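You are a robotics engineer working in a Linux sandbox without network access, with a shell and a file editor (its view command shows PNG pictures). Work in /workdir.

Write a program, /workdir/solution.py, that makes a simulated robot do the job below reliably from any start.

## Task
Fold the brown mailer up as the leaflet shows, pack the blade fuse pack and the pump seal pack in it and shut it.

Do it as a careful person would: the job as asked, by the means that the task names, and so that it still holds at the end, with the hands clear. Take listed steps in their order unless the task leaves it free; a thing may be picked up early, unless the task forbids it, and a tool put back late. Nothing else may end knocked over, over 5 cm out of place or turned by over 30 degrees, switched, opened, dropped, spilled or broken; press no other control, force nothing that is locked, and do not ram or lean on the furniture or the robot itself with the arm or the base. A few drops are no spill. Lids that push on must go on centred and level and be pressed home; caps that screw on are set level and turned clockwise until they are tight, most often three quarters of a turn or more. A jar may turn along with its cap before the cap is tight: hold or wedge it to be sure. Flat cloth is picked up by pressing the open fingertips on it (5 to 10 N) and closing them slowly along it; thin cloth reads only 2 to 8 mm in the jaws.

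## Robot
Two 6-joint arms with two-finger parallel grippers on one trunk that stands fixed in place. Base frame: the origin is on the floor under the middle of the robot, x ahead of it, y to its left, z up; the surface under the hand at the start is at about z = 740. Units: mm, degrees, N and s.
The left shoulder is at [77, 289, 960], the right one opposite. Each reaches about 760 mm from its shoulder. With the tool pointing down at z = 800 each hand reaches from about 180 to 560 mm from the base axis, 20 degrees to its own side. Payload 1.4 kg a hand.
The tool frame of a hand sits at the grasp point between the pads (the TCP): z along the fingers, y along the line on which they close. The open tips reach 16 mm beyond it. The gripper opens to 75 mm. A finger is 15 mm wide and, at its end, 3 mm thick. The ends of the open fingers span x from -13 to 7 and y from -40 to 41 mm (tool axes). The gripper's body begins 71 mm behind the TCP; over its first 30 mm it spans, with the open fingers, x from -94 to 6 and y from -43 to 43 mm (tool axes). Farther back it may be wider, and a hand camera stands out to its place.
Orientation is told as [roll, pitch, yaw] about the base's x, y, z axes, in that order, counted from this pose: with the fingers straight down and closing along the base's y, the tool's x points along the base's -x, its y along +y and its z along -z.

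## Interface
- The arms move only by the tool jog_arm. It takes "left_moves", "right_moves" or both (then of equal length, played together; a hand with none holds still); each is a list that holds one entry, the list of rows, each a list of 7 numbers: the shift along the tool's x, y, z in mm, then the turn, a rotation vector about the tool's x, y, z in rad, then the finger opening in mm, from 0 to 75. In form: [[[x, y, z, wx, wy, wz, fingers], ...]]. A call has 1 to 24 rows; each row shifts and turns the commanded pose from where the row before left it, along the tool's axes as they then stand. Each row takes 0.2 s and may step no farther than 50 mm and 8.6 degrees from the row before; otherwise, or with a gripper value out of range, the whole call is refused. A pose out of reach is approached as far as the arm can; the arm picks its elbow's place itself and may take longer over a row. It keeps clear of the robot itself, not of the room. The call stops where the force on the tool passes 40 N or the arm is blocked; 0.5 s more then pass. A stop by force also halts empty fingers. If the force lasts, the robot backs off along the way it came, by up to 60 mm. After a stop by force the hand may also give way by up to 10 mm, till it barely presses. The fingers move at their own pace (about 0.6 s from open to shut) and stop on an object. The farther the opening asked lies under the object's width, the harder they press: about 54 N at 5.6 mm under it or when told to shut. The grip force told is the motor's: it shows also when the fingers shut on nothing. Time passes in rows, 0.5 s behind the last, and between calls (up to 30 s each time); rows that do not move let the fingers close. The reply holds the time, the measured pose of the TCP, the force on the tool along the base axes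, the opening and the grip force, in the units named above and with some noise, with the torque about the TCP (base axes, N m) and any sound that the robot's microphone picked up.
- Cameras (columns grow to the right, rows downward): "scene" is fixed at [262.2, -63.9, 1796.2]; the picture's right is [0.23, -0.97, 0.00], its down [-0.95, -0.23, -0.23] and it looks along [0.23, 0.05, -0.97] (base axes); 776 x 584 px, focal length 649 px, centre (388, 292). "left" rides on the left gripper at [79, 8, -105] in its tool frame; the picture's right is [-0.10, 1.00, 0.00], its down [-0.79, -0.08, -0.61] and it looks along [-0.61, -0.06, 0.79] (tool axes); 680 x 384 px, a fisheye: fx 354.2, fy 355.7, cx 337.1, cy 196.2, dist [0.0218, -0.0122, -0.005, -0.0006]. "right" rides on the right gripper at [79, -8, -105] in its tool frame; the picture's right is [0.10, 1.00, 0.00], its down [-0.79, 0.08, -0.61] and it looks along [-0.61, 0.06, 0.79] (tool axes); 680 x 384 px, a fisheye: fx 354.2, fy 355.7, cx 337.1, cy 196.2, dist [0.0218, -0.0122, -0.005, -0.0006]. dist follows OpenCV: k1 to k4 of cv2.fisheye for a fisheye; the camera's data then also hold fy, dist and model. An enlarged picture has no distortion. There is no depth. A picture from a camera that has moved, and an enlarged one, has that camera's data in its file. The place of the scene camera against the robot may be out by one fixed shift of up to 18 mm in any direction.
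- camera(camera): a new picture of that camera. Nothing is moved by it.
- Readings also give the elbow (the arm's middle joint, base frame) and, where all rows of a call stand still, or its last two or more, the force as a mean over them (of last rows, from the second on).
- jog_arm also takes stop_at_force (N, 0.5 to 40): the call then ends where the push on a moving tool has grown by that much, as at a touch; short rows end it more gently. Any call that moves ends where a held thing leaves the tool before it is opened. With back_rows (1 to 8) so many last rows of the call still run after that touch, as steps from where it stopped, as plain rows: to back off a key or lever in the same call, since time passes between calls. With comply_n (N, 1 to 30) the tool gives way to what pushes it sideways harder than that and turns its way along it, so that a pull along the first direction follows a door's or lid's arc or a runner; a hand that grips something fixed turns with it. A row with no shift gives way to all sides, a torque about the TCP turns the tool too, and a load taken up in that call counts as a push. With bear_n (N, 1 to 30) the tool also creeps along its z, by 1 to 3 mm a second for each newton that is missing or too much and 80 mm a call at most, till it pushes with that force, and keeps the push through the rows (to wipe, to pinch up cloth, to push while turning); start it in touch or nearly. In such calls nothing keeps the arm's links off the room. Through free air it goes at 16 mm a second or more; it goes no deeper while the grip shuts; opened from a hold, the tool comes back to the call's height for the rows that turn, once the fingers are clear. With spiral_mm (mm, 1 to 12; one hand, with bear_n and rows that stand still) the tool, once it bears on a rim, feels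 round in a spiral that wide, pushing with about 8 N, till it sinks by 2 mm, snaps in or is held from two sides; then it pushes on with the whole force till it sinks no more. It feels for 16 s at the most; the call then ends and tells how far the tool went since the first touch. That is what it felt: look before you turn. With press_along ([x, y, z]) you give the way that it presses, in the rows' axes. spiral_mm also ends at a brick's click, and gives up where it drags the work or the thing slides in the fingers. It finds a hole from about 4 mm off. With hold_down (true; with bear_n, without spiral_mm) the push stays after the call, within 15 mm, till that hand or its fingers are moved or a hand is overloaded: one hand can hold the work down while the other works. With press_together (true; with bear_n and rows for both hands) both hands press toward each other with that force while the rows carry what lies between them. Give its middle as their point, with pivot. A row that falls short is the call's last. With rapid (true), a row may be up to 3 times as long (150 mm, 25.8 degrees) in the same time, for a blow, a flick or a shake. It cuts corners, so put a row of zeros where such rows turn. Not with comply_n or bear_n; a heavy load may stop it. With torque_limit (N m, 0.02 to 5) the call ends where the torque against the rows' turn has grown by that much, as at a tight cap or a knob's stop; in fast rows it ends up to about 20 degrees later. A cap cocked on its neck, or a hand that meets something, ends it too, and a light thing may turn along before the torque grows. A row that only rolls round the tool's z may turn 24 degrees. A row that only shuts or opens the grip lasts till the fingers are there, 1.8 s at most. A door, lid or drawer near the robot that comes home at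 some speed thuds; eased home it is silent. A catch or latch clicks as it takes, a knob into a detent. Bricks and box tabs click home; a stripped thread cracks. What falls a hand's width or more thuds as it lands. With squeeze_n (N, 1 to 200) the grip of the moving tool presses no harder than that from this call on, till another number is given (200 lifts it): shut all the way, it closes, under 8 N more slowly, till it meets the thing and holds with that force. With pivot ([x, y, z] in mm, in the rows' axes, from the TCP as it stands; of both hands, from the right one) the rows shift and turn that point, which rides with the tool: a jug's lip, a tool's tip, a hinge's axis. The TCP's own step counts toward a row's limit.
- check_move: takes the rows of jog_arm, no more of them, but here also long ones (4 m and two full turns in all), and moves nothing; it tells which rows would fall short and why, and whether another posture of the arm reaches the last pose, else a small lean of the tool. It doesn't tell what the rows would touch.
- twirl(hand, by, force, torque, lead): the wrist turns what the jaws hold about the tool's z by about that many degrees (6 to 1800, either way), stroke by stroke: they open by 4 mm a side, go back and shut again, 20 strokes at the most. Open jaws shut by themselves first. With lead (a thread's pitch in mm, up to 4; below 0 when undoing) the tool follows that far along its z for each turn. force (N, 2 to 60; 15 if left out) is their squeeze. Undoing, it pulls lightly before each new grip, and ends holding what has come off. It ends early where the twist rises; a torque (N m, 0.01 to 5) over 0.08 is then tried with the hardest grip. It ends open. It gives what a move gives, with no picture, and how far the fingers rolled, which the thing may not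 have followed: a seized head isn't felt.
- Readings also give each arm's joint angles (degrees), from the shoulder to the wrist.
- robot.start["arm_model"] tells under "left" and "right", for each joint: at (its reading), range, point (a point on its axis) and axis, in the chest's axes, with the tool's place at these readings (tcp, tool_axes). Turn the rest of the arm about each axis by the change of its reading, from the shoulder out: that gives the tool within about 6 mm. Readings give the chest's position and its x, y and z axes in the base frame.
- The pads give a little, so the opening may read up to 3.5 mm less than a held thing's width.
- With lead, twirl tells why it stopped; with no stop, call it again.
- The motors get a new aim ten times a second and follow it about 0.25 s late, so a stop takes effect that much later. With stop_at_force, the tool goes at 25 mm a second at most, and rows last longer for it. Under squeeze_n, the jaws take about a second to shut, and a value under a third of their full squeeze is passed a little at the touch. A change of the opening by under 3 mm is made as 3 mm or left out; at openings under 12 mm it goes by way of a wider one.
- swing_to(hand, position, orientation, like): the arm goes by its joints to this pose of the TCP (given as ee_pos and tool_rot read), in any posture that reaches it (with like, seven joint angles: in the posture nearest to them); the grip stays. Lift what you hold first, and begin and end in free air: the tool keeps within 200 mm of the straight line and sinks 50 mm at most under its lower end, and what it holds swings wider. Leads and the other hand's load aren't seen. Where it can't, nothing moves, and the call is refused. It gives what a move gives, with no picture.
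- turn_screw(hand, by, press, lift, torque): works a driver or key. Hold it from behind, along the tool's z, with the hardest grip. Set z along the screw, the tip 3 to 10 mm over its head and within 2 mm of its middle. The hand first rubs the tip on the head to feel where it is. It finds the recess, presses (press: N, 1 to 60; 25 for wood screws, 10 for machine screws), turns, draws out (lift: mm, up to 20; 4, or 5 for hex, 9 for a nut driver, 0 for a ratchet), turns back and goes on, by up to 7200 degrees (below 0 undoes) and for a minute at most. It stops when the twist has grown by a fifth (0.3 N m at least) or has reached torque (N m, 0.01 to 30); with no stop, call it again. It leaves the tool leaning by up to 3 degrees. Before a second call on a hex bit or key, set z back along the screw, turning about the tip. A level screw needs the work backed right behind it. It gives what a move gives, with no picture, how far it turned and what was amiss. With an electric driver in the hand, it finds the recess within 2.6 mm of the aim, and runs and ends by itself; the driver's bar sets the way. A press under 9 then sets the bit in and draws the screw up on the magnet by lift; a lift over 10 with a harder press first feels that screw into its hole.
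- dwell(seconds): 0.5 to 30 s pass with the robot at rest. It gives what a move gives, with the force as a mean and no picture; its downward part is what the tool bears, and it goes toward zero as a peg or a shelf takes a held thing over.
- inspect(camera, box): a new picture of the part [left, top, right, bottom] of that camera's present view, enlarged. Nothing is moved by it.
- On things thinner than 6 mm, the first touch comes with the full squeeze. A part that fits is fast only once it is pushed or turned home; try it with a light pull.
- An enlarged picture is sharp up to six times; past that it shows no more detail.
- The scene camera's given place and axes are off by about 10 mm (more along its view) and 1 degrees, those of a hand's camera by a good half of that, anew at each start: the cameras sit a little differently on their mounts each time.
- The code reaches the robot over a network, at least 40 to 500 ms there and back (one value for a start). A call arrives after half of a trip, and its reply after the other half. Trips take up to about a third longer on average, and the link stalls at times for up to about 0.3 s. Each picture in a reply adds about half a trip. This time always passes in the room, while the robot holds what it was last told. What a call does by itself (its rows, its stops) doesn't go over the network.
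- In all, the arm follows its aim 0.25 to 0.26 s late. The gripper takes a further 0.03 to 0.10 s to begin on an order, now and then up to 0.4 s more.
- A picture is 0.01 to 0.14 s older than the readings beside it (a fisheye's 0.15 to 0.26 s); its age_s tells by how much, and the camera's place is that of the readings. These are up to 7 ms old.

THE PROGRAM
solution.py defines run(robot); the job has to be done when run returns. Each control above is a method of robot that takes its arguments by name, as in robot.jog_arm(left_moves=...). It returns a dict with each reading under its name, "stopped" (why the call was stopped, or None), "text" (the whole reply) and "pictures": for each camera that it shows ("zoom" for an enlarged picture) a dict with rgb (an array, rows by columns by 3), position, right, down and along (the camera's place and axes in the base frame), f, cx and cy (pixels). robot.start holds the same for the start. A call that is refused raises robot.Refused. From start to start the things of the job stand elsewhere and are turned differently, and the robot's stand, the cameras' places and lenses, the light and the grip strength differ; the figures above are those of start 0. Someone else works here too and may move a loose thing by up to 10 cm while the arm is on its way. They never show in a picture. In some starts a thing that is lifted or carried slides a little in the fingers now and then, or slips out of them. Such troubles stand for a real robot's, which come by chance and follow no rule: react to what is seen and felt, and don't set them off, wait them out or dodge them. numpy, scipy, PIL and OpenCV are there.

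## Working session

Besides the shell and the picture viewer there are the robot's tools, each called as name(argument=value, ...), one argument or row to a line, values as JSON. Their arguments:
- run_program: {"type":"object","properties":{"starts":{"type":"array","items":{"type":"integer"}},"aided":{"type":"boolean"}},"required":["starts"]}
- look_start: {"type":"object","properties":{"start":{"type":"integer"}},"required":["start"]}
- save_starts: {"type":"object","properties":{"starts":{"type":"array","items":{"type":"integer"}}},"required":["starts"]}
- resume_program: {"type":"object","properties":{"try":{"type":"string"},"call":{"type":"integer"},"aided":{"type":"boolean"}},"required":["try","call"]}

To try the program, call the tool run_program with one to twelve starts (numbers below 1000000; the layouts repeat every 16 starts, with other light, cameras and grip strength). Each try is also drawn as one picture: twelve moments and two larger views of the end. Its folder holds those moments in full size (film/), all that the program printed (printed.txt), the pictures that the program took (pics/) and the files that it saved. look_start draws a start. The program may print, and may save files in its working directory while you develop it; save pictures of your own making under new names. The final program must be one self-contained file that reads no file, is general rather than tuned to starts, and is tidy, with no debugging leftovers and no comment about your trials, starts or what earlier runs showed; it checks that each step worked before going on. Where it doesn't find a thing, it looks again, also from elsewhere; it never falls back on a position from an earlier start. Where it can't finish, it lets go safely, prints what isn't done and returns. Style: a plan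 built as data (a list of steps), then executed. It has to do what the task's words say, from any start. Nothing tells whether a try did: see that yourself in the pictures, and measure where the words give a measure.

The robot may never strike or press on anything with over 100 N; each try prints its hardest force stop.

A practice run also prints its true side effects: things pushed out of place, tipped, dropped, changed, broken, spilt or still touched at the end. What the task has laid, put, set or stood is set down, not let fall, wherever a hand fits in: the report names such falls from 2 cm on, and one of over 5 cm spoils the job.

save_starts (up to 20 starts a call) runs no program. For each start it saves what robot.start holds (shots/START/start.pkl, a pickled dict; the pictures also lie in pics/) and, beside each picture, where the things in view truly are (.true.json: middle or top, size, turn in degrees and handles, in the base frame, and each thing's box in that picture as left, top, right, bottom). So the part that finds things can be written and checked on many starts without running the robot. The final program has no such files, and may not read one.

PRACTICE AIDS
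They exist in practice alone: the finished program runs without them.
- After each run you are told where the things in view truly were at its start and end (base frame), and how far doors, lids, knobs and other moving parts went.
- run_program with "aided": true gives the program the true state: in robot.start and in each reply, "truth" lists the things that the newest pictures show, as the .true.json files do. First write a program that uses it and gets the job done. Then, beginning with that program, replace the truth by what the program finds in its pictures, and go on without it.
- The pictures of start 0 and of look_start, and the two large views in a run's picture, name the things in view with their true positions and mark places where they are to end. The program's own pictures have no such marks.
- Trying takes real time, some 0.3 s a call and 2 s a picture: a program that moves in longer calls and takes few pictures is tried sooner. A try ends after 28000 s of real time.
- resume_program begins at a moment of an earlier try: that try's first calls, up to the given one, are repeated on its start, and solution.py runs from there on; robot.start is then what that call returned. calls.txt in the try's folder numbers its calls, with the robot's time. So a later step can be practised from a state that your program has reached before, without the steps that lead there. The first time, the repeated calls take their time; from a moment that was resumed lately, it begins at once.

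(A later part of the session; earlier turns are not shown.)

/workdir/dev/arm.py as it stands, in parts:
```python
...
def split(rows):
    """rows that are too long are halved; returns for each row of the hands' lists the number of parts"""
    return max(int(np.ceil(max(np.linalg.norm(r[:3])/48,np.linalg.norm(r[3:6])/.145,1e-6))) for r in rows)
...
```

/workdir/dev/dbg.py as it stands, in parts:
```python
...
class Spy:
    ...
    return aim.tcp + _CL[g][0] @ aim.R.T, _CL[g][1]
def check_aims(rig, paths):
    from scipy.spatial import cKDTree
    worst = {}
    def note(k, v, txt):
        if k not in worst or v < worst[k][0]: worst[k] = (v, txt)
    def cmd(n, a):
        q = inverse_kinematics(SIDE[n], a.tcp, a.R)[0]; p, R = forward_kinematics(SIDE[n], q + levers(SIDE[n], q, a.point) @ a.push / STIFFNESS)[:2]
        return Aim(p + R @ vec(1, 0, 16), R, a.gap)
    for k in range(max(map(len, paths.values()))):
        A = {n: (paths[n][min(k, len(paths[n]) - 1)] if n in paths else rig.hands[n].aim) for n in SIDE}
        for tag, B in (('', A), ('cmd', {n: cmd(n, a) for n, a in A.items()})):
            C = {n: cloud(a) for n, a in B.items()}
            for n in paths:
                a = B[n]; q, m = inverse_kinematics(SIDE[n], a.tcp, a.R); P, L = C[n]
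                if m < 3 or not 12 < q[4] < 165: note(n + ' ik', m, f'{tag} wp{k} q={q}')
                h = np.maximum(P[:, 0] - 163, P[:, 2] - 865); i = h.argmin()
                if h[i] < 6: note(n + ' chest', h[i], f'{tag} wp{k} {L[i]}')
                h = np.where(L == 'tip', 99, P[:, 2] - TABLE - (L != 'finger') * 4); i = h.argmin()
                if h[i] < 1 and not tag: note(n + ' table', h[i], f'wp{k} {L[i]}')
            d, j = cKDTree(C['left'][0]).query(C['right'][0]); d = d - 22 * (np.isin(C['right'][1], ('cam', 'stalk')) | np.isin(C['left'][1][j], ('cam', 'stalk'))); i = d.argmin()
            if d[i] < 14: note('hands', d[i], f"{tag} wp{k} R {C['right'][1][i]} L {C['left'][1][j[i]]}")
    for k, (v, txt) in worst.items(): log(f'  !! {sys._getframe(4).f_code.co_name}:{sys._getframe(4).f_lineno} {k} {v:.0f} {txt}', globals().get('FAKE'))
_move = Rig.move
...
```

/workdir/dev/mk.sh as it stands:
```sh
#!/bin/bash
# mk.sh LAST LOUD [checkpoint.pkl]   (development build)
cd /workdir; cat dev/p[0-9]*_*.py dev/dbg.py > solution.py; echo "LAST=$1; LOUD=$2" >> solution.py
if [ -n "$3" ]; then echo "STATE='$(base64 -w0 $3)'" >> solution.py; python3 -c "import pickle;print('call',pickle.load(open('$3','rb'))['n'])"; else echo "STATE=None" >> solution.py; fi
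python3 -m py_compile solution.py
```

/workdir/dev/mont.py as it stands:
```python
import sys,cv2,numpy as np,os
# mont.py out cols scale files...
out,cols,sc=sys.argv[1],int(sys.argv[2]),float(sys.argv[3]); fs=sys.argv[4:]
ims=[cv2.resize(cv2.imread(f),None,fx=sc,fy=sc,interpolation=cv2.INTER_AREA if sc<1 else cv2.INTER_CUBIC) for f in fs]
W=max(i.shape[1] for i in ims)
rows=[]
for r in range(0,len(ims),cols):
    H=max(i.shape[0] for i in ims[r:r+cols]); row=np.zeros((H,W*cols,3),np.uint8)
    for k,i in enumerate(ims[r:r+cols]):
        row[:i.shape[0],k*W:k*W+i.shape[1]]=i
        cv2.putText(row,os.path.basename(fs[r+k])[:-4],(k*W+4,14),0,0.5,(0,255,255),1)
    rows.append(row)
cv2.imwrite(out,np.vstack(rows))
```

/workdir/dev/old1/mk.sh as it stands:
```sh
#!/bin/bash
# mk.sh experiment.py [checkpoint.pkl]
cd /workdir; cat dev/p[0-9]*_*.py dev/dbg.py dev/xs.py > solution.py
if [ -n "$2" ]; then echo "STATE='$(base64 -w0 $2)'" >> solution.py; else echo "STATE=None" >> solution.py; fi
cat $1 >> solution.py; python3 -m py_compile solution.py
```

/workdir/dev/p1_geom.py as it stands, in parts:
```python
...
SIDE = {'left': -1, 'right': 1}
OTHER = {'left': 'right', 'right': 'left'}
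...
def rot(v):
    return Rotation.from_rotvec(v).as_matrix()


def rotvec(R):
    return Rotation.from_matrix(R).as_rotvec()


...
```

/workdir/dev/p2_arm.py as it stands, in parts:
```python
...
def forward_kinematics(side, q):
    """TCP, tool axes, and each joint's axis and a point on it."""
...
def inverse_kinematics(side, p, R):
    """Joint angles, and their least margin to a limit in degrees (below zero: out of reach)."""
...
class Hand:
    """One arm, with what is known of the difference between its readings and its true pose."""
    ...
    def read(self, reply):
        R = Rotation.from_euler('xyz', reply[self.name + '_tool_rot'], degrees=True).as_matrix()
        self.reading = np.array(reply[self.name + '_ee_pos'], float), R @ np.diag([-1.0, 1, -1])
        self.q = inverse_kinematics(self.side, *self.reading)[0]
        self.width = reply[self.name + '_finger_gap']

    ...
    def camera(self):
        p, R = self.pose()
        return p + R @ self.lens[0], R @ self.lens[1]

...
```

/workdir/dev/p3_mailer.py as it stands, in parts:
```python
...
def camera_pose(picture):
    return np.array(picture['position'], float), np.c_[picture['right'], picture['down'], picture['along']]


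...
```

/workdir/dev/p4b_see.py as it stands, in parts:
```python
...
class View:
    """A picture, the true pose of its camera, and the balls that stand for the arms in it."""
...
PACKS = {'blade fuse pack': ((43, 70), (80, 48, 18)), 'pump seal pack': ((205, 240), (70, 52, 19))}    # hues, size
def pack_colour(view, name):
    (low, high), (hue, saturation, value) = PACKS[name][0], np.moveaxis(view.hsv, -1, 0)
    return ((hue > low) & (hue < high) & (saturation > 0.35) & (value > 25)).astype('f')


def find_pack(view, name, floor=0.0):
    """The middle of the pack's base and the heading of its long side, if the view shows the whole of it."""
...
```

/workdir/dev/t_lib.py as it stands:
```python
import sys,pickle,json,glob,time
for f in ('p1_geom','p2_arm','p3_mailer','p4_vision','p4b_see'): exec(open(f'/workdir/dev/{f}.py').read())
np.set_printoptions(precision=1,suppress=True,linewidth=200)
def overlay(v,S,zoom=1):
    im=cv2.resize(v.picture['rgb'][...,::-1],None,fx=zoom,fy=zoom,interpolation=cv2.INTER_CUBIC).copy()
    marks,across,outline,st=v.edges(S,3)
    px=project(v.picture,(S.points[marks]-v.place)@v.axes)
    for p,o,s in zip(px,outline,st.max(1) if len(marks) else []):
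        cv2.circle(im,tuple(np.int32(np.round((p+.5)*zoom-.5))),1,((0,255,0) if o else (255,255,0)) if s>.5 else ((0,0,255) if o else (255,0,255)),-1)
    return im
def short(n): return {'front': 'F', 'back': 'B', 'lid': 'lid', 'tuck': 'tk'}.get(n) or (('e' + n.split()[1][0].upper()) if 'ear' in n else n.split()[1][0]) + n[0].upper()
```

View /workdir/runs/062_start12/film.png

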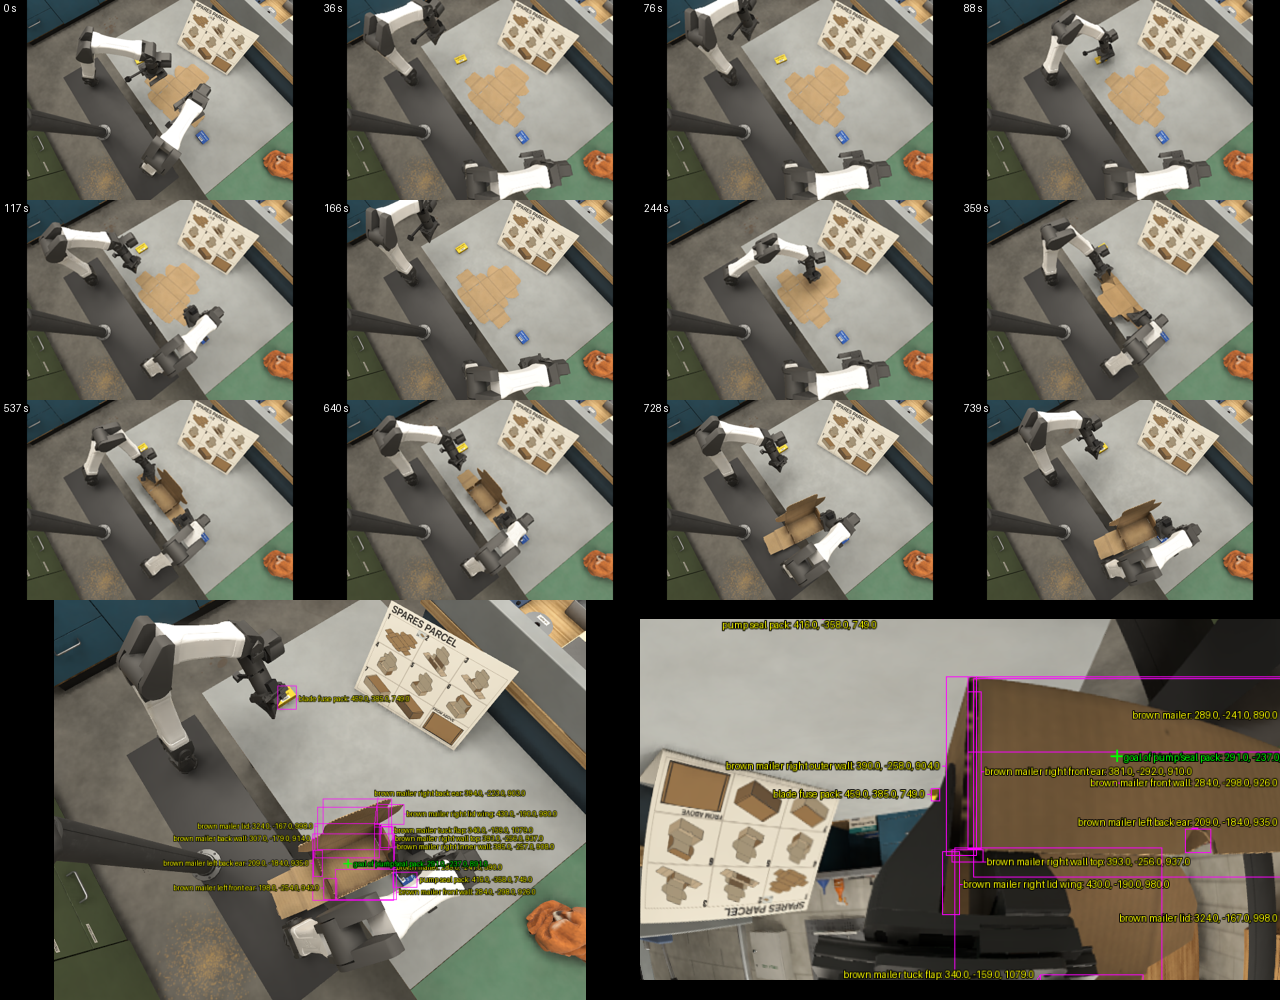

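```bash
cd /workdir && sed -n '/^18 roll/,$p' runs/062_start12/log.txt | cut -c1-170 | head -30; sed -n '362,372p' runs/062_start12/calls.txt | cut -c1-200; echo; sed -n '/^3 slide/,/^4 cal/p' runs/062_start12/log.txt | cut -c1-170 | head -24
```

```text
18 roll the right side wall in call 348 t=684
      .349 roll_side r[205 -23 15] e[-3 -4 1] p[0 0 0] g0 | oR=23 | 371 -11 -87
      .350 roll_side r[169 -21 83] e[0 -2 -3] p[-0.4 0  0.3] g75 | oR=48 tR=5 iR=4 | 371 -11 -87
      .351 roll_side r[146 -22 100] e[-4 -3 1] p[-0.7 -0  0.4] g75 | oR=62 | 371 -11 -87
      .352 roll_side r[124 -20 108] e[-1 -1 -0] p[-0.5 0.3 0.1] g75 | oR=75 | 371 -11 -87
      .353 roll_side r[100 -20 112] e[-2 -1 1] p[-0.4 0.3 -0 ] g75 | eFR=89 oR=87 | 371 -11 -87
      .354 roll_side r[78 -20 113] e[-5 -1 5] p[-2.1 -0 -0.6] g75 | eFR=91 oR=90 tR=14 iR=12 | 371 -11 -87
      .355 roll_side r[66 -21 106] e[-4 -2 4] p[-1.4 0.1 -1.7] g75 | tR=29 | 371 -11 -87
      .356 roll_side r[54 -21 92] e[-4 -2 -1] p[-0.5 0.3 -2.5] g75 | tR=50 | 371 -11 -87
      .357 roll_side r[49 -21 75] e[1 -2 -4] p[0.6 0.4 -2.8] g75 | tR=64 iR=20 | 371 -11 -87
      .358 roll_side r[48 -20 60] e[6 -1 -4] p[0.7 0.6 -2.6] g75 | tR=68 iR=37 | 371 -11 -87
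  !! roll_side:1359 hands 9  wp0 R finger L finger
      .359 roll_side r[43 -19 50] e[1 0 -1] p[0.1 0.7 -2.1] g63 | tR=73 iR=40 | 371 -11 -87
  !! roll_side:1359 hands 10  wp0 R finger L finger
      .360 roll_side r[45 -18 41] e[-3 1 1] p[0.1 0.7 -1.8] g54 | tR=79 iR=44 B=83 | 371 -11 -87
      .361 roll_side r[56 -16 32] e[-1 3 1] p[0.4 0.6 -1.6] g43 | tR=85 iR=54 | 371 -11 -87
      .362 roll_side r[56 -17 31] e[0 -0 -1] p[0 0 -2] g43 |  | 371 -11 -87
      .363 roll_side l[200 -5 131] e[-0 5 1] p[-0 0 0] g32 | tR=86 | 371 -11 -87
      .364 roll_side r[65 -23 21] e[-10 -4 -2] p[0 0 -2] g38 | tR=90 iR=72 | 366 -4 -89
  >>#365 stopped in row 6 (right hand): the held thing left the tool; the commanded pose is now the measured one
      .367 roll_side r[104 -22 33] e[-8 -0 -4] p[0 0 -2] g23 | tR=69 iR=108 | 370 -7 -89
      .368 roll_side r[95 -19 23] e[-0 0 1] p[0 0 0] g9 | iR=111 | 368 -12 -87
      .369 roll_side r[95 -18 103] e[0 1 1] p[0 0 0] g24 | oR=89 F=82 iR=92 | 356 -24 -86 tilt27
      .370 see l[196 -34 122] e[1 -4 -13] p[-0 0 0] g0 r[197 -31 132] e[2 -1 -3] p[0 0 0] g9 | iR=111 | 254 -179 -9 tilt11
   #374 BAD 374,-12,-88 d120,167,-79 tilt11 q0.00/0 oR=22(90) tR=3(69) iR=3(111)
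      .375 see l[224 -41 174] e[-1 -1 -6] p[-0 0 0] g0 r[227 -37 183] e[2 3 3] p[0 0 0] g9 |  | 250 -209 -9 tilt10
   #379 BAD 374,-12,-88 d124,197,-79 tilt10 q0.00/0 oR=22(90) tR=3(69) iR=3(111)
      .380 see l[265 -5 151] e[0 -5 -14] p[-0 0 0] g0 r[265 -1 163] e[0 -1 -2] p[0 0 0] g9 |  | 289 -241 -12 tilt12
   #384 BAD 374,-12,-88 d85,229,-76 tilt11 q0.00/0 oR=22(90) tR=3(69) iR=3(111)
FAILED 18 roll the right side wall in call 384: the mailer does not look as it should | ['oR=22(90) tR=3(69) iR=3(111)', 'oR=22(90) tR=3(69) iR=3(111)', 'oR=22(90) tR=3(6
362 706.4 s jog_arm
363 709.9 s jog_arm
364 712.0 s jog_arm
365 714.1 s jog_arm
366 714.9 s swing_to
367 715.9 s jog_arm
368 719.7 s jog_arm
369 722.4 s jog_arm
370 725.6 s jog_arm
371 725.7 s inspect
372 725.9 s camera

3 slide the blank to the middle call 62 t=98
      .64 drag l[109 20  6] e[-1 0 6] p[-0 0 0] g0 r[109 -20  6] e[-1 -0 6] p[0 0 0] g0 |  | 423 -52 -79
      .65 drag l[110 20  5] e[1 -0 1] p[-0 0 -8] g0 r[109 -21  6] e[-0 -1 2] p[0 0 -8] g0 |  | 423 -52 -79
      .66 drag l[171 -25  4] e[-2 2 1] p[2.6 -1.9 -8 ] g0 r[52 -66  6] e[6 3 3] p[-2.6 -1.9 -8 ] g0 |  | 378 -10 -79
      .67 drag l[174 -27  4] e[-1 2 1] p[2.6 -1.9 -8 ] g0 r[48 -68  6] e[7 3 3] p[-2.6 -1.9 -8 ] g0 |  | 375 -8 -79
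      .68 drag l[174 -27  4] e[-0 2 1] p[2.6 -1.9 -8 ] g0 r[47 -68  6] e[9 4 2] p[-2.6 -1.9 -8 ] g0 |  | 375 -8 -79
      .69 drag l[174 -28  4] e[1 2 1] p[2.6 -1.9 -8 ] g0 r[47 -68  6] e[10 4 2] p[-2.6 -1.9 -8 ] g0 |  | 375 -8 -79
      .70 drag l[101 32 102] e[-10 12 10] p[-0 0 0] g0 r[107 -3 104] e[-3 18 11] p[0 0 0] g0 |  | 375 -8 -79
      .71 see l[194 -30 136] e[-1 0 1] p[-0 0 0] g0 r[199 -30 134] e[4 0 -1] p[0 0 0] g0 |  | 375 -8 -79
   #74 379,-8,-80 d4,-0,-1 q0.83/607
      .75 drag l[113  6  5] e[1 -4 5] p[-0 0 0] g0 r[109 -15  6] e[-3 -5 6] p[0 0 0] g0 |  | 375 -8 -79
      .76 drag l[114  5  5] e[1 -1 1] p[-0 0 -8] g0 r[109 -16  6] e[-0 -1 2] p[0 0 -8] g0 |  | 375 -8 -79
      .77 drag l[117 10  5] e[-4 -6 2] p[1.5 2.8 -8 ] g0 r[99 -41  6] e[4 5 2] p[-1.6 -2.8 -8 ] g0 |  | 371 -6 -82
      .78 drag l[119 14  5] e[-6 -7 2] p[1.5 2.8 -8 ] g0 r[95 -46  6] e[5 4 2] p[-1.6 -2.8 -8 ] g0 |  | 371 -4 -83
      .79 drag l[120 14  5] e[-7 -9 2] p[1.5 2.8 -8 ] g0 r[94 -47  6] e[5 3 2] p[-1.6 -2.8 -8 ] g0 |  | 371 -4 -84
      .80 drag l[120 14  5] e[-9 -11  2] p[1.5 2.8 -8 ] g0 r[94 -46  6] e[6 3 2] p[-1.6 -2.8 -8 ] g0 |  | 371 -4 -84
      .81 drag l[103 16 104] e[-9 12 11] p[-0 0 0] g0 r[104 -3 106] e[-6 14 12] p[0 0 0] g0 |  | 371 -4 -84
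      .82 see l[196 -30 136] e[1 0 1] p[-0 0 0] g0 r[197 -30 134] e[2 0 -1] p[0 0 0] g0 |  | 371 -4 -84
   #85 376,-5,-84 d5,-1,-0 q0.85/612 eFR=-4(0)
      .86 drag l[113  1  5] e[1 -5 5] p[-0 0 0] g0 r[109 -10  7] e[-3 -4 7] p[0 0 0] g0 |  | 371 -4 -84
      .87 drag l[114  0  5] e[1 -1 1] p[-0 0 -8] g0 r[109 -11  6] e[-0 -2 1] p[0 0 -8] g0 |  | 371 -4 -84
      .88 drag l[116  2  5] e[-3 -2 2] p[2.4 2.1 -8 ] g0 r[105 -23  6] e[4 7 2] p[-1.3 -2.9 -8 ] g0 |  | 369 -3 -85
      .89 drag l[118  4  5] e[-4 -2 2] p[2.4 2.1 -8 ] g0 r[102 -30  6] e[5 6 2] p[-1.3 -2.9 -8 ] g0 |  | 367 -2 -86
      .90 drag l[118  4  4] e[-5 -3 2] p[2.4 2.1 -8 ] g0 r[102 -31  6] e[5 5 2] p[-1.3 -2.9 -8 ] g0 |  | 366 -2 -87
```

```bash
cd /workdir && sed -n '/^3 slide/,/^4 cal/p' runs/062_start3/log.txt | grep -v '^      \.' | cut -c1-170;  sed -n '/^6 lift/,$p' runs/062_start3/log.txt | cut -c1-150 | head -24; echo; tail -25 runs/062_start9/log.txt | cut -c1-170
```

```text
3 slide the blank to the middle call 45 t=77
   #57 384,-2,-114 d-1,-1,-0 q0.81/625
   #68 381,4,-100 d1,-1,0 q0.75/578
   #79 374,3,-95 d1,-1,-0 q0.74/565
   #90 371,2,-93 d1,-1,-0 q0.76/579
   #101 369,1,-93 d-0,-1,0 q0.76/576
4 calibrate the arms there call 101 t=174
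6 lift the front and back walls call 143 t=256
      .144 press l[43 102  7] e[-2 0 7] p[-0 0 0] g0 |  | 369 2 -93
      .145 press l[45 101  3] e[2 -1 -2] p[-0  0 -24] g0 |  | 369 2 -93
      .146 see r[193 -30 134] e[-2 0 -1] p[0 0 0] g0 |  | 369 2 -93
   #148 368,3,-93 d-1,1,0 q0.84/344
      .149 catch r[43 -128  -1] e[-2 -2 0] p[0 0 0] g60 |  | 369 2 -93
      .150 catch r[40 -117  -1] e[-5 2 2] p[0 3 0] g61 |  | 369 2 -93
      .151 catch r[40 -116  -1] e[-5 4 2] p[0 6 0] g61 |  | 369 2 -93
      .152 catch r[41 -116  1] e[1 0 2] p[-0  3.3 0 ] g61 |  | 369 2 -93 tilt1
      .153 catch r[40 -116  3] e[0 -0 1] p[-0  3.3 -0 ] g61 |  | 369 2 -93 tilt1
      .154 catch r[40 -116  8] e[0 -0 1] p[0  3.3 -0 ] g61 | B=2 | 369 2 -93 tilt3
      .155 catch r[40 -116  16] e[0 -1 -1] p[0  3.3 -0.1] g61 | B=5 | 369 2 -93 tilt5
      .156 catch r[41 -115  9] e[1 0 0] p[0  3.3 -0.1] g61 | B=3 | 369 2 -93 tilt3
      .157 catch r[35 -124  9] e[-5 1 1] p[0 0 0] g60 | B=-0 | 369 2 -93
      .158 catch r[44 -126  -1] e[-1 -1 0] p[0 0 0] g60 |  | 369 2 -93
      .159 catch r[40 -117  -1] e[-5 3 2] p[0 3 0] g61 |  | 369 2 -93
      .160 catch r[40 -115  -0] e[-5 4 3] p[0 6 0] g61 |  | 369 2 -93
      .161 catch r[41 -116  1] e[1 -0 1] p[-0  3.3 0 ] g60 |  | 369 2 -93
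      .162 catch r[40 -116  5] e[0 -0 0] p[0  3.3 -0 ] g61 |  | 369 2 -93 tilt2
  >>#163 right hand out of reach, approached as far as the arm can: row 17 (row 17: the arm would meet the other arm; short by 3.0 mm and 0.0 degrees)
      .164 lift_walls STOP r[41 -77 67] e[0 0 0] p[0 0 0] g60 | F=5 B=18 | 372 2 -93 tilt19
      .165 lift_walls r[39 -121  36] e[-0 5 0] p[0 0 0] g60 | F=0 B=2 | 369 2 -93 tilt2
      .166 lift_walls r[39 -125 106] e[-1 1 0] p[0 0 0] g60 |  | 369 2 -93 tilt2
      .167 catch r[43 -127  -1] e[-2 -2 0] p[0 0 0] g60 |  | 369 2 -93 tilt1

   cal [7, 7] 0.56
   #40 489,60,-150 d3,15,1 q0.82/541
1 clear the blade fuse pack away call 43 t=69
      .45 pick l[104 -246 134] e[-0 -2 1] p[-0 0 0] g75 |  | 486 45 -151
      .46 pick l[103 -246  81] e[-1 -2 -2] p[-0 0 0] g75 |  | 486 45 -151
      .48 pick l[103 -250  42] e[-0 -4 -1] p[-0 0 0] g75 |  | 486 45 -151
      .50 pick l[102 -246  2] e[-1 -2 -1] p[-0 0 0] g75 |  | 486 45 -151
      .53 pick l[103 -244  18] e[-0 1 -1] p[-0 0 0] g47 |  | 486 45 -151
      .55 put_aside l[142 -293  17] e[-1 1 0] p[-0 0 0] g47 |  | 486 45 -151
      .57 put_aside l[142 -294  2] e[-1 -0 -0] p[-0 0 0] g47 |  | 486 45 -151
      .59 park l[ 5 -424 188] e[-2 0 3] p[-0 0 0] g75 |  | 486 45 -151
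2 clear the pump seal pack away call 60 t=97
      .62 pick r[214 321 134] e[3 -2 1] p[0 0 0] g75 |  | 486 45 -151
      .63 pick r[210 323 80] e[-1 0 -3] p[0 0 0] g75 |  | 486 45 -151
      .65 park r[428 317 189] e[0 -0 4] p[0 0 0] g75 |  | 486 45 -151
      .67 pick r[213 322 134] e[2 -1 1] p[0 0 0] g75 |  | 486 45 -151
      .68 pick r[211 321 79] e[-0 -2 -4] p[0 0 0] g75 |  | 486 45 -151
      .70 park r[428 314 189] e[-0 -3 4] p[0 0 0] g75 |  | 486 45 -151
      .72 pick r[212 320 134] e[1 -2 1] p[0 0 0] g75 |  | 486 45 -151
      .73 pick r[211 322 81] e[-0 -1 -2] p[0 0 0] g75 |  | 486 45 -151
      .75 park r[428 315 187] e[0 -2 2] p[0 0 0] g75 |  | 486 45 -151
      .77 pick r[211 322 133] e[-0 -1 -0] p[0 0 0] g75 |  | 486 45 -151
      .78 pick r[211 322 78] e[0 -1 -5] p[0 0 0] g75 |  | 486 45 -151
      .80 park r[428 317 187] e[-0 0 2] p[0 0 0] g75 |  | 486 45 -151
FAILED 2 clear the pump seal pack away call 81: could not clear the pump seal pack away | []
```

```bash
cd /workdir && ls runs/062_start9/pics | grep -v json | tail -12; ls runs/062_start3/film runs/062_start3/pics | grep -v json | tail -22 | tr '\n' ' '; sed -n '/def roll/,/^    def \|^def run/p' dev/old1/x10.py 2>/dev/null | head -5; ls dev/old1; grep -n -i -B3 -A3 'click' runs/048_start14/printed.txt | cut -c1-220 | head -50
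```

```text
058_left.png
061_left.png
075_scene.png
076_scene.png
079_right.png
082_scene.png
085_right.png
088_scene.png
091_right.png
094_scene.png
097_right.png
100_scene.png
131_zoom.png 133_left.png 136_left.png 138_left.png 140_left.png 143_left.png 145_left.png 147_left.png 150_left.png 153_right.png 156_right.png 158_right.png 160_right.png 162_right.png 165_right.png 167_right.png 169_right.png 172_zoom.png 173_left.png 174_right.png 179_zoom.png 180_right.png     def roll(rows,held=True):
        for th,o,r in rows:
            push=2.2*vec(-cos(th),0,-sin(th)); push[0]=min(push[0],-.5); c=95-5*np.clip((th-70)/30,0,1)
            tip=vec(c-r*sin(th),v,64+r*cos(th)); gap=min(75,(100-tip[0])*cos(o)+(66-tip[2])*sin(max(0,-o))+max(0,(130-th)/4)) if th>100 else 75
            W.to(tip,(0,o,f),gap,1,push if held else (0,0,-2),40)
dbg.py
fake.py
mk.sh
p1_geom.py
p2_arm.py
p3_mailer.py
p4_vision.py
p4b_see.py
p5_base.py
x1.py
x10.py
x11.py
x12.py
x13.py
x14.py
x15.py
x16.py
x17.py
x2.py
x3.py
x4.py
x5.py
x6.py
x7.py
x8.py
x9.py
xs.py
10-  >>#345 stopped in row 7 (left hand): the held thing left the tool; the commanded pose is now the measured one
11-#347 leaned pinch | tL=69 iL=107 | M 375 -22 -92 | l[103.9 -20.   33.7] e[-7.7  1.6 -3.5] f[ 0.5 -0.6  1.7] g24
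12-#349 pinched | eFL=90 tL=73 | M 374 -18 -94 | l[ 94.7 -17.9  24.5] e[-0.3  1.1  2.5] f[-0.   0.1 -0.7] g9
13:  >>#352 heard: click, click
14-#354 press | B=89 tL=95 iL=86 | M 380 -19 -98 tilt1 | l[ 96.9 -13.9  65.1] e[ 1.7 -7.3 -4. ] f[ -0.1  -0.  -23.4] g49
15-#357 free |  | M 379 -19 -97 | l[ 92.5  -5.8 131.7] e[-4.4  8.   6.6] f[ 0.  -0.2 -2.6] g50
16-CK W call 359 t=760
```

```bash
cd /workdir && cat runs/048_start14/printed.txt | cut -c1-200 | head -14; grep -h -i -B6 -A2 'click' runs/045_start14/printed.txt | cut -c1-200 | head -20; sed -n '/def side\|def wall/,$p' dev/old1/x10.py | head -50 | cut -c1-220; ls runs/062_start3/film
```

```text
#312 first | F=88 B=88 lid=2 eFL=92 eBL=82 oL=3 tL=2 iL=2 oR=90 tR=90 iR=89 | M 372 -18 -94 | l[227.5  -4.9  12.6] e[ 1.1 -0.3 -1.7] f[-3.1  0.1 -0.4] g50
#321 58 | eBL=85 oL=51 tL=9 iL=8 eFR=90 | M 372 -18 -94 | l[158.7  -2.   95.5] e[ 1.   1.4 -0. ] f[-1.7 -0.1 -1.1] g50
#324 rest | oL=23 tL=1 iL=1 eBR=90 | M 372 -18 -94 | l[241.3  -1.9  36.8] e[ 1.4  1.5 -1.5] f[-0.8 -0.4 -1.2] g50
#330 up | eBL=89 oL=87 tL=5 iL=4 | M 372 -18 -94 | l[101.7 -20.8 111.9] e[-0.4 -1.8  0.6] f[-2.   0.6 -0.8] g75
  !! side:831 hands 13  wp0 R finger L finger
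#339 135 | oL=90 tL=99 iL=38 | M 372 -18 -94 | l[ 56.1 -19.3  31.5] e[-0.7 -0.3  0.7] f[-0.5  0.7 -3.7] g43
CK Dleft call 339 t=725
#342 alone | lid=4 | M 372 -18 -94 | l[ 56.2 -19.3  30.7] e[ 0.1 -0.  -0.7] f[ 0.2 -0.  -2.1] g43
#344 low | iL=62 | M 372 -23 -93 | l[ 67.3 -18.7  20.1] e[-7.6  0.3 -2.5] f[0.8 0.2 0.9] g40
  >>#345 stopped in row 7 (left hand): the held thing left the tool; the commanded pose is now the measured one
#347 leaned pinch | tL=69 iL=107 | M 375 -22 -92 | l[103.9 -20.   33.7] e[-7.7  1.6 -3.5] f[ 0.5 -0.6  1.7] g24
#349 pinched | eFL=90 tL=73 | M 374 -18 -94 | l[ 94.7 -17.9  24.5] e[-0.3  1.1  2.5] f[-0.   0.1 -0.7] g9
  >>#352 heard: click, click
#354 press | B=89 tL=95 iL=86 | M 380 -19 -98 tilt1 | l[ 96.9 -13.9  65.1] e[ 1.7 -7.3 -4. ] f[ -0.1  -0.  -23.4] g49
#279 push 9 | tR=70 iR=110 | M 365 -24 -92 | r[ 93.3 -17.8  20.8] e[2.3 1.2 4.3] f[8.1 0.7 2.5] g36
#281 pinched | tR=78 iR=102 | M 365 -24 -92 | r[ 95.6 -15.1  23.8] e[-2.5  2.8  3. ] f[-0.1  0.3 -2.1] g9
#283 open |  | M 365 -24 -92 | r[ 98.  -19.7  19.5] e[-0.1 -1.8 -1.3] f[0.2 0.  0.5] g24
False
#286 free |  | M 365 -24 -92 | r[ 96.  -16.4 104.1] e[-2.   1.4  3.3] f[ 0.   0.4 -1.5] g24
#289 touch | eBR=90 iR=101 | M 365 -24 -92 | r[96.  -7.7 71. ] e[ 1.5 -2.7  5. ] f[-0.8  1.6 -4.4] g50
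  >>#290 heard: click, click
#291 press 8 | F=88 B=86 lid=4 tR=80 iR=99 | M 365 -24 -92 | r[96.  -8.7 69.5] e[ 1.5 -3.7  3.5] f[ -0.8   1.5 -11.6] g49
#293 press 15 | tR=82 iR=97 | M 365 -24 -92 | r[95.4 -9.4 68. ] e[ 0.9 -4.4  2. ] f[ -0.6   1.4 -17.5] g49
def side(J,name):
    W=J.way(name); out=vec(1,0,0)
    J.run(W.to((235,-6,90),(0,8,0),50,-1,NONE,FAST))
    edge=vec(229.7,-6,0)
    p=J.hook(W,edge,out,(0,8,0),50,-1); c=vec(98.3,p[1],p[2]); r=p[0]-98.3
    for a in (0,1,2.5,6): J.run(W.arc(c,out,r,[a],0.04*a,3,15))
    st(J,'first',name); J.run(W.arc(c,out,r,[3],0,3).to(by=(9,0,0),push=NONE))
    p=J.hook(W,edge,out,(0,15,0),50,-1,height=10); c=vec(98.3,p[1],p[2]); r=p[0]-98.3
    for a in (0,1.5): J.run(W.arc(c,out,r,[a],0.04*a,3.5,15))
    J.run(W.arc(c,out,r,[3],0.1,3.5,15,lambda a:(0,42,0)))
    for a,d in((12,0),(24,3),(36,8),(48,13),(58,16)): W.arc(c,out,r-d,[a],0.85*min(1,a/22),3.5*(1-a/60),30)
    J.run(W); st(J,'58',name,name)
    J.run(W.arc(c,out,r-14,(45,33,22),0.2,0,STEADY).to(by=(36,0,-5),push=NONE)); st(J,'rest',name,name+' scene')
    if ang(J,name+' outer')<3 and not globals().get('FAKE'): raise Failed('hook')
    v=-19; f=20
    J.run(W.to((250,v,25),(0,48,f),0,0,NONE,FAST).to((235,v,14),pace=STEADY).to((208,v,14)))
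    base=vec(98.3,v,1.35)
    J.run(W.arc(base,out,110,[20],0.2,0,STEADY).arc(base,out,110,(35,50),0.5,0,STEADY).to(gap=75,finger=1).to().to())
    J.follow(W.arc(base,out,110,(62,76,88),0.8,0,STEADY)); st(J,'up',name,name)
    def roll(rows,held=True):
        for th,o,r in rows:
            push=2.2*vec(-cos(th),0,-sin(th)); push[0]=min(push[0],-.5); c=95-5*np.clip((th-70)/30,0,1)
            tip=vec(c-r*sin(th),v,64+r*cos(th)); gap=min(75,(100-tip[0])*cos(o)+(66-tip[2])*sin(max(0,-o))+max(0,(130-th)/4)) if th>100 else 75
            W.to(tip,(0,o,f),gap,1,push if held else (0,0,-2),40)
    roll(((15,41,46),(33,34,46),(52,26,47),(72,18,49),(90,12,49),(105,8,49),(120,4,48),(135,2,47)))
    if not J.follow(W): raise Failed('roll')
    st(J,'135',name,name); save(J,'D'+name); J.run(W.to(W.tip(),push=(0,0,-2)))
    H=J.way(OTHER[name]); J.run(H.to(H.tip(),push=-UP*2).to(by=(3,0,8),push=NONE,pace=SLOW).to(by=(35,-8,65),pace=FAST).to((200,-10,130))); st(J,'alone',name,name)
    roll(((145,-10,46),(153,-18,45),(160,-22,44)),False); J.run(W)
    st(J,'low',name,name); J.rig.heard=''
    J.run(W.to(finger=-1).to(gap=24,pace=SLOW).to().to().to().to().to(),squeeze_n=30); st(J,'leaned pinch',name,name)
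    J.run(W.to(gap=32).to((95,v,22),(0,0,f),20,0,NONE,STEADY).to(gap=0).to().to().to().to(),squeeze_n=20); st(J,'pinched',name,name)
    J.origin=J.origin+W.M@(W.flip*vec(W.tip()[0]-95.2,0,0)); W=J.way(name)
    J.run(W.to(gap=24).to().to().to(by=UP*80,pace=STEADY),squeeze_n=200)
    J.run(W.to((94.5,-5,85),(80,12,8),50,0,pace=FAST)); J.run(W.to(by=UP*-19,pace=SLOW))
    J.run(W.to(W.tip()-UP*2,push=(0,0,-26))); st(J,'press',name,name)
    J.release(W); st(J,'free',name,name+' scene')
def pack(J,name,thing,u):
    T=J.rig.robot.T[thing]; hand=J.rig.hands[name]; W=J.way(name); f=25
    c=vec(*T['centre'][:2],TABLE)+vec(*J.off[:2],0); print({k:T[k] for k in T if k in('size','yaw','centre')})
    opts=[Aim(c,rotz(T['yaw']+k)@attitude(hand.side,0,0,f),75) for k in (90,-90)]
    g=max(opts,key=lambda a:a.margin(hand.side)); print([round(a.margin(hand.side)) for a in opts])
    at=lambda h,gap,pace:Aim(g.tip+UP*h,g.R,gap,pace=pace)
    J.park(name); J.rig.move({name:[at(90,75,FAST)]*3}); J.rig.picture(name)
    J.rig.move({name:[at(20,75,STEADY),at(3,75,SLOW)]}); J.rig.move({name:[at(3,0,SLOW)]*6},squeeze_n=12); st(J,'grip',name,name)
    if not J.rig.move({name:[at(20,0,STEADY),at(100,0,FAST)]},carrying=True):
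        J.rig.move({name:[at(100,75,FAST)]},squeeze_n=200); J.rig.picture(name); return pack(J,name,thing,u)
    J.run(W.to((190,-20,100),(0,0,f),pace=FAST).to((u,0,95)).to((u,6,40),pace=STEADY),carrying=True); st(J,'over',name,name)
    J.run(W.to((u,8,6),pace=SLOW),carrying=True); st(J,'down',name,name)
    J.run(W.to(gap=hand.width+12).to().to().to().to(by=(0,-15,40),pace=STEADY).to(by=(0,-10,60),pace=FAST),squeeze_n=200); st(J,'left',name,name); J.park(name)
00_0s.png
01_21s.png
02_45s.png
03_70s.png
04_84s.png
05_102s.png
06_139s.png
07_175s.png
08_215s.png
09_270s.png
10_335s.png
11_404s.png
```

```bash
cd /workdir && python3 dev/mont.py /tmp/m.png 2 0.9 runs/062_start9/pics/079_right.png runs/062_start9/pics/076_scene.png
```

```text
(no output)
```

View /tmp/m.png

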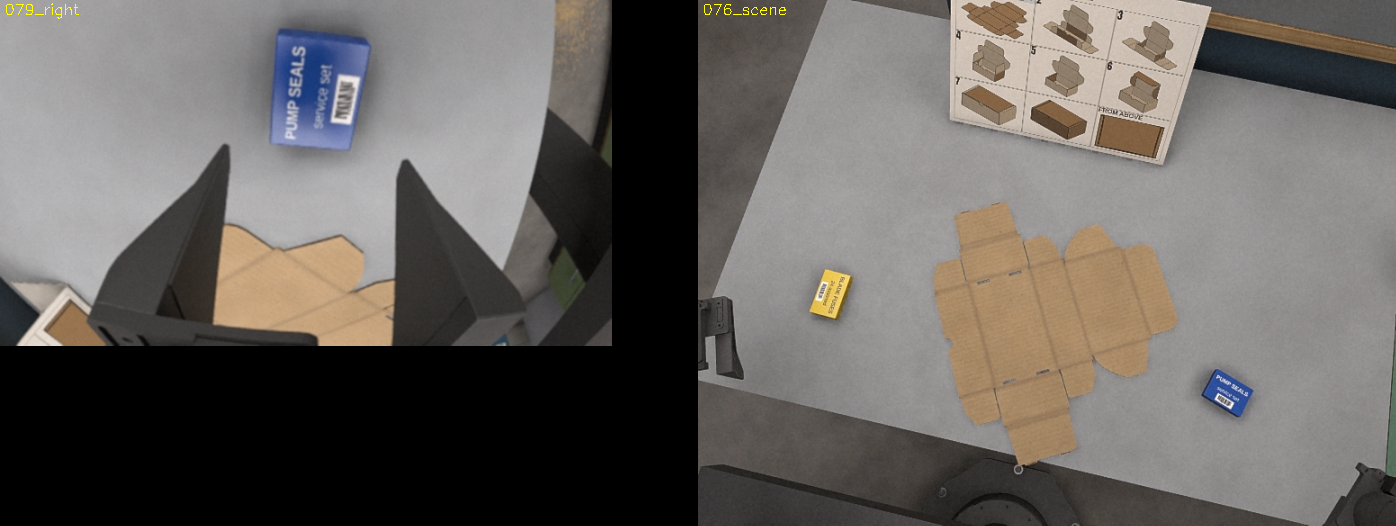

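```bash
cd /workdir && cat > /tmp/t.py <<'E'
exec(open('/workdir/dev/t_lib.py').read())
def load(f):
    m=json.load(open(f[:-4]+'.json')); m['rgb']=cv2.imread(f)[...,::-1].copy(); return m
p=load('runs/062_start9/pics/079_right.png'); print({k:v for k,v in p.items() if k!='rgb'})
v=View(p,*camera_pose(p),np.zeros((1,4))); print(find_pack(v,'pump seal pack'))
m=pack_colour(v,'pump seal pack'); cv2.imwrite('/tmp/m.png',np.vstack([m*255,v.hsv[...,1]*255])[:,200:500]); print(v.hsv[150,320],v.hsv[100,330],v.hsv[60,380])
d=pickle.load(open('runs/062_start9/ck_02.pkl','rb')); print(d['hands']['right']['offset'],d['hands']['left']['offset'], d['hands']['right']['lens'][0])
E
python3 /tmp/t.py; sed -n '62,66p' runs/062_start9/calls.txt
```

```text
{'position': [445.3, -408.8, 944.0], 'right': [-0.9691, 0.2415, 0.0494], 'down': [0.2261, 0.7909, 0.5686], 'along': [0.0983, 0.5623, -0.8211], 'f': 354.2, 'cx': 337.1, 'cy': 196.2, 'fy': 355.7, 'dist': [0.0218, -0.0122, -0.005, -0.0006], 'model': 'fisheye', 'age_s': 0.202}
(array([ 443.8, -342.5,  740. ]), 68.74949264526367)
[227.8   0.1 204.8] [228.1   0.1 166. ] [225.3   0.5 146.9]
[ 1.  -0.7 -0.5 -2.7 -2.1 -1.6] [-1.8 -0.8  0.3  0.6  0.5  0.5] [ 77.5 -13.1 -95.5]
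62 101.1 s jog_arm
63 102.5 s jog_arm
64 102.6 s camera
65 107.0 s jog_arm
66 107.1 s camera[ WARN:0@0.563] global loadsave.cpp:1063 imwrite_ Unsupported depth image for selected encoder is fallbacked to CV_8U.
```

View /tmp/m.png

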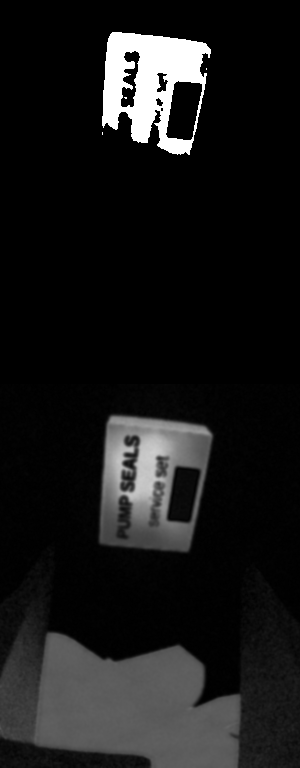

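```bash
cd /workdir && python3 - <<'E'
p='dev/p4b_see.py'; s=open(p).read()
s=s.replace("(saturation > 0.35) & (value > 25)","(saturation > 0.2) & (saturation * value > 16)")
open(p,'w').write(s)
E
cat >> dev/t_lib.py <<'E'
def load(f):
    m=json.load(open(f[:-4]+'.json')); m['rgb']=cv2.imread(f)[...,::-1].copy(); return m
def calview(f,ck):
    p=load(f); d=pickle.load(open(ck,'rb')); n=f.split('_')[-1][:-4]; place,axes=camera_pose(p)
    if n not in SIDE: return View(p,place+d['job']['scene'][0],d['job']['scene'][1]@axes,np.zeros((1,4)))
    h=Hand.__new__(Hand); h.__dict__.update(d['hands'][n]); R=rot(rotvec(axes))@h.mount[1].T; h.q=inverse_kinematics(h.side,place-R@h.mount[0],R)[0]
    return View(p,*h.camera(),np.zeros((1,4)))
def unpack(d):
    return [View({**v['meta'],'rgb':cv2.imdecode(v['png'],1)},v['place'],v['axes'],v['balls']) for v in d['views']]
E
cat > /tmp/t.py <<'E'
exec(open('/workdir/dev/t_lib.py').read())
for f in ('079_right','085_right','076_scene','058_left','061_left'):
    v=calview(f'runs/062_start9/pics/{f}.png','runs/062_start9/ck_02.pkl'); print(f,[find_pack(v,k) for k in PACKS])
for n in range(16):
    p=load(f'shots/{n}/pics/000_scene.png'); v=View(p,*camera_pose(p),np.zeros((1,4))); T={t['name']:t for t in json.load(open(f'shots/{n}/pics/000_scene.true.json'))['things']}
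    print(n,[(r[0][:2]-T[k]['centre'][:2]).round() if (r:=find_pack(v,k)) else None for k in PACKS],end='; ')
E
python3 /tmp/t.py; python3 dev/mont.py /tmp/m.png 2 0.7 runs/062_start3/film/09_270s.png runs/062_start3/film/10_335s.png
```

```text
079_right [None, (array([ 468.7, -326.3,  740. ]), 73.30075645446777)]
085_right [None, (array([ 468.6, -326. ,  740. ]), 72.89727020263672)]
076_scene [(array([463., 386., 740.]), 0.0), (array([ 470.2, -325.7,  740. ]), 72.47443199157715)]
058_left [(array([454.7, 321.1, 740. ]), 68.19859313964844), None]
061_left [(array([454.2, 322.8, 740. ]), 68.19858741760254), None]
0 [array([ 3., 15.]), array([9., 8.])]; 1 [array([-18.,  -4.]), array([-23., -14.])]; 2 [array([ -6., -11.]), array([-14.,  -7.])]; 3 [array([ 20., -11.]), array([ 28., -10.])]; 4 [None, array([-6.,  3.])]; 5 [array([ 1., -2.]), array([5., 2.])]; 6 [array([3., 8.]), None]; 7 [array([10., -7.]), array([14., -1.])]; 8 [None, array([-24.,  15.])]; 9 [array([-11.,  -9.]), array([-8.,  7.])]; 10 [None, array([ 5., 19.])]; 11 [None, array([-2., 11.])]; 12 [None, array([10.,  0.])]; 13 [None, array([23., 12.])]; 14 [array([-32.,  30.]), array([-24.,  31.])]; 15 [array([  8., -30.]), None]; 
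```

View /tmp/m.png

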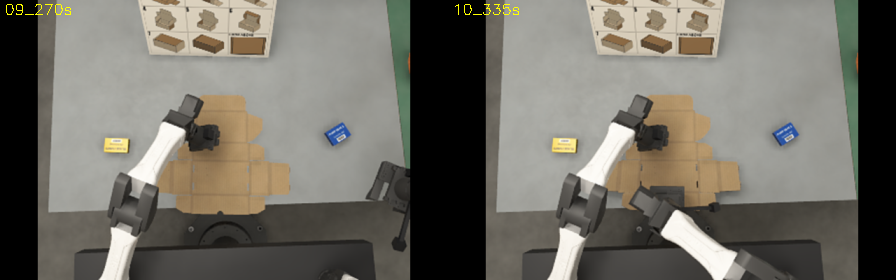

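```bash
cd /workdir && python3 - <<'E'
p='dev/dbg.py'; s=open(p).read()
s=s.replace("""    for k, (v, txt) in worst.items():""","""            K = {}
            for n, a in B.items():
                at = forward_kinematics(SIDE[n], inverse_kinematics(SIDE[n], a.tcp, a.R)[0])[3]
                K[n] = np.r_[np.linspace(at[2], at[3], 14), np.linspace(at[3] + 0.3 * (at[3] - at[4]), at[4], 6)]
            d = min(cKDTree(K['left']).query(K['right'])[0].min() - 76, *(cKDTree(K[n]).query(C[OTHER[n]][0])[0].min() - 38 for n in SIDE))
            if d < ARMS: note('arms', d, f'{tag} wp{k}')
    for k, (v, txt) in worst.items():""").replace("def check_aims","ARMS = 60\ndef check_aims")
open(p,'w').write(s)
E
dev/mk.sh 7 0 runs/062_start3/ck_06.pkl; python3 dev/fake.py 3 2>&1 | cut -c1-120; dev/mk.sh 99 0 runs/062_start12/ck_06.pkl; python3 dev/fake.py 12 2>&1 | cut -c1-120
```

```text
call 143
  !! lift_walls:1213 arms 60  wp4
  !! lift_walls:1216 arms 60  wp0
steps 6  t=84
call 149
  !! push_back_wall:1250 right ik 0  wp2 q=[  1.   74.   37.9  71.6  30.1 -41.8]
  !! fold_ear:1298 right ik 2  wp1 q=[-1.9 66.2 49.3 85.5 63.1 25. ]
  !! fold_ear:1305 right ik 2 cmd wp5 q=[   0.1   11.7  134.5   30.4   40.  -115.6]
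  !! roll_side:1359 hands 11  wp0 R finger L finger
  !! roll_side:1359 hands 10  wp0 R finger L finger
  !! roll_side:1359 hands 11  wp0 R finger L finger
  !! roll_side:1359 hands 10  wp0 R finger L finger
steps 6 7 8 9 10 13 14 17 18 19 20 21 22 23 24 25 26 27 28 29 30 DONE t=863
```

```bash
cd /workdir && python3 - <<'E'
p='dev/dbg.py'; s=open(p).read()
s=s.replace("at = forward_kinematics(SIDE[n], inverse_kinematics(SIDE[n], a.tcp, a.R)[0])[3]","ax, at = forward_kinematics(SIDE[n], inverse_kinematics(SIDE[n], a.tcp, a.R)[0])[2:]; o = -SIDE[n] * ax[4]")
s=s.replace("np.linspace(at[3] + 0.3 * (at[3] - at[4]), at[4], 6)]","np.linspace(at[3], at[4], 4), np.linspace(at[4], at[4] + 80 * o, 5), np.linspace(at[3], at[4] + 80 * o, 5)]")
open(p,'w').write(s)
E
dev/mk.sh 7 0 runs/062_start3/ck_06.pkl; python3 dev/fake.py 3 2>&1 | cut -c1-120; dev/mk.sh 99 0 runs/062_start12/ck_06.pkl; python3 dev/fake.py 12 2>&1 | grep arms | cut -c1-120
```

```text
call 143
  !! catch:984 arms 47 cmd wp1
  !! catch:987 arms 56 cmd wp0
  !! catch:987 arms 48 cmd wp0
  !! catch:991 arms 55 cmd wp0
  !! catch:991 arms 54 cmd wp0
  !! catch:991 arms 52 cmd wp0
  !! catch:991 arms 47 cmd wp0
  !! catch:991 arms 51 cmd wp0
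  !! catch:987 arms 56 cmd wp0
  !! catch:987 arms 48 cmd wp0
  !! catch:991 arms 55 cmd wp0
  !! catch:991 arms 53 cmd wp0
  !! lift_walls:1203 arms 26  wp8
  !! lift_walls:1205 arms 31 cmd wp0
  !! lift_walls:1210 arms 53 cmd wp0
  !! lift_walls:1213 arms 49 cmd wp0
steps 6  t=84
call 149
  !! catch:987 arms 59 cmd wp0
  !! catch:987 arms 59 cmd wp0
  !! lift_walls:1203 arms 40  wp8
  !! lift_walls:1205 arms 46 cmd wp0
  !! roll_side:1359 arms 57  wp0
  !! roll_side:1359 arms 43  wp0
  !! roll_side:1359 arms 26  wp0
  !! roll_side:1359 arms 19  wp0
  !! roll_side:1362 arms 19  wp0
  !! roll_side:1365 arms 19  wp0
  !! roll_side:1359 arms 43  wp0
  !! roll_side:1359 arms 27  wp0
  !! roll_side:1359 arms 19  wp0
  !! roll_side:1362 arms 19  wp0
  !! roll_side:1365 arms 19  wp0
```

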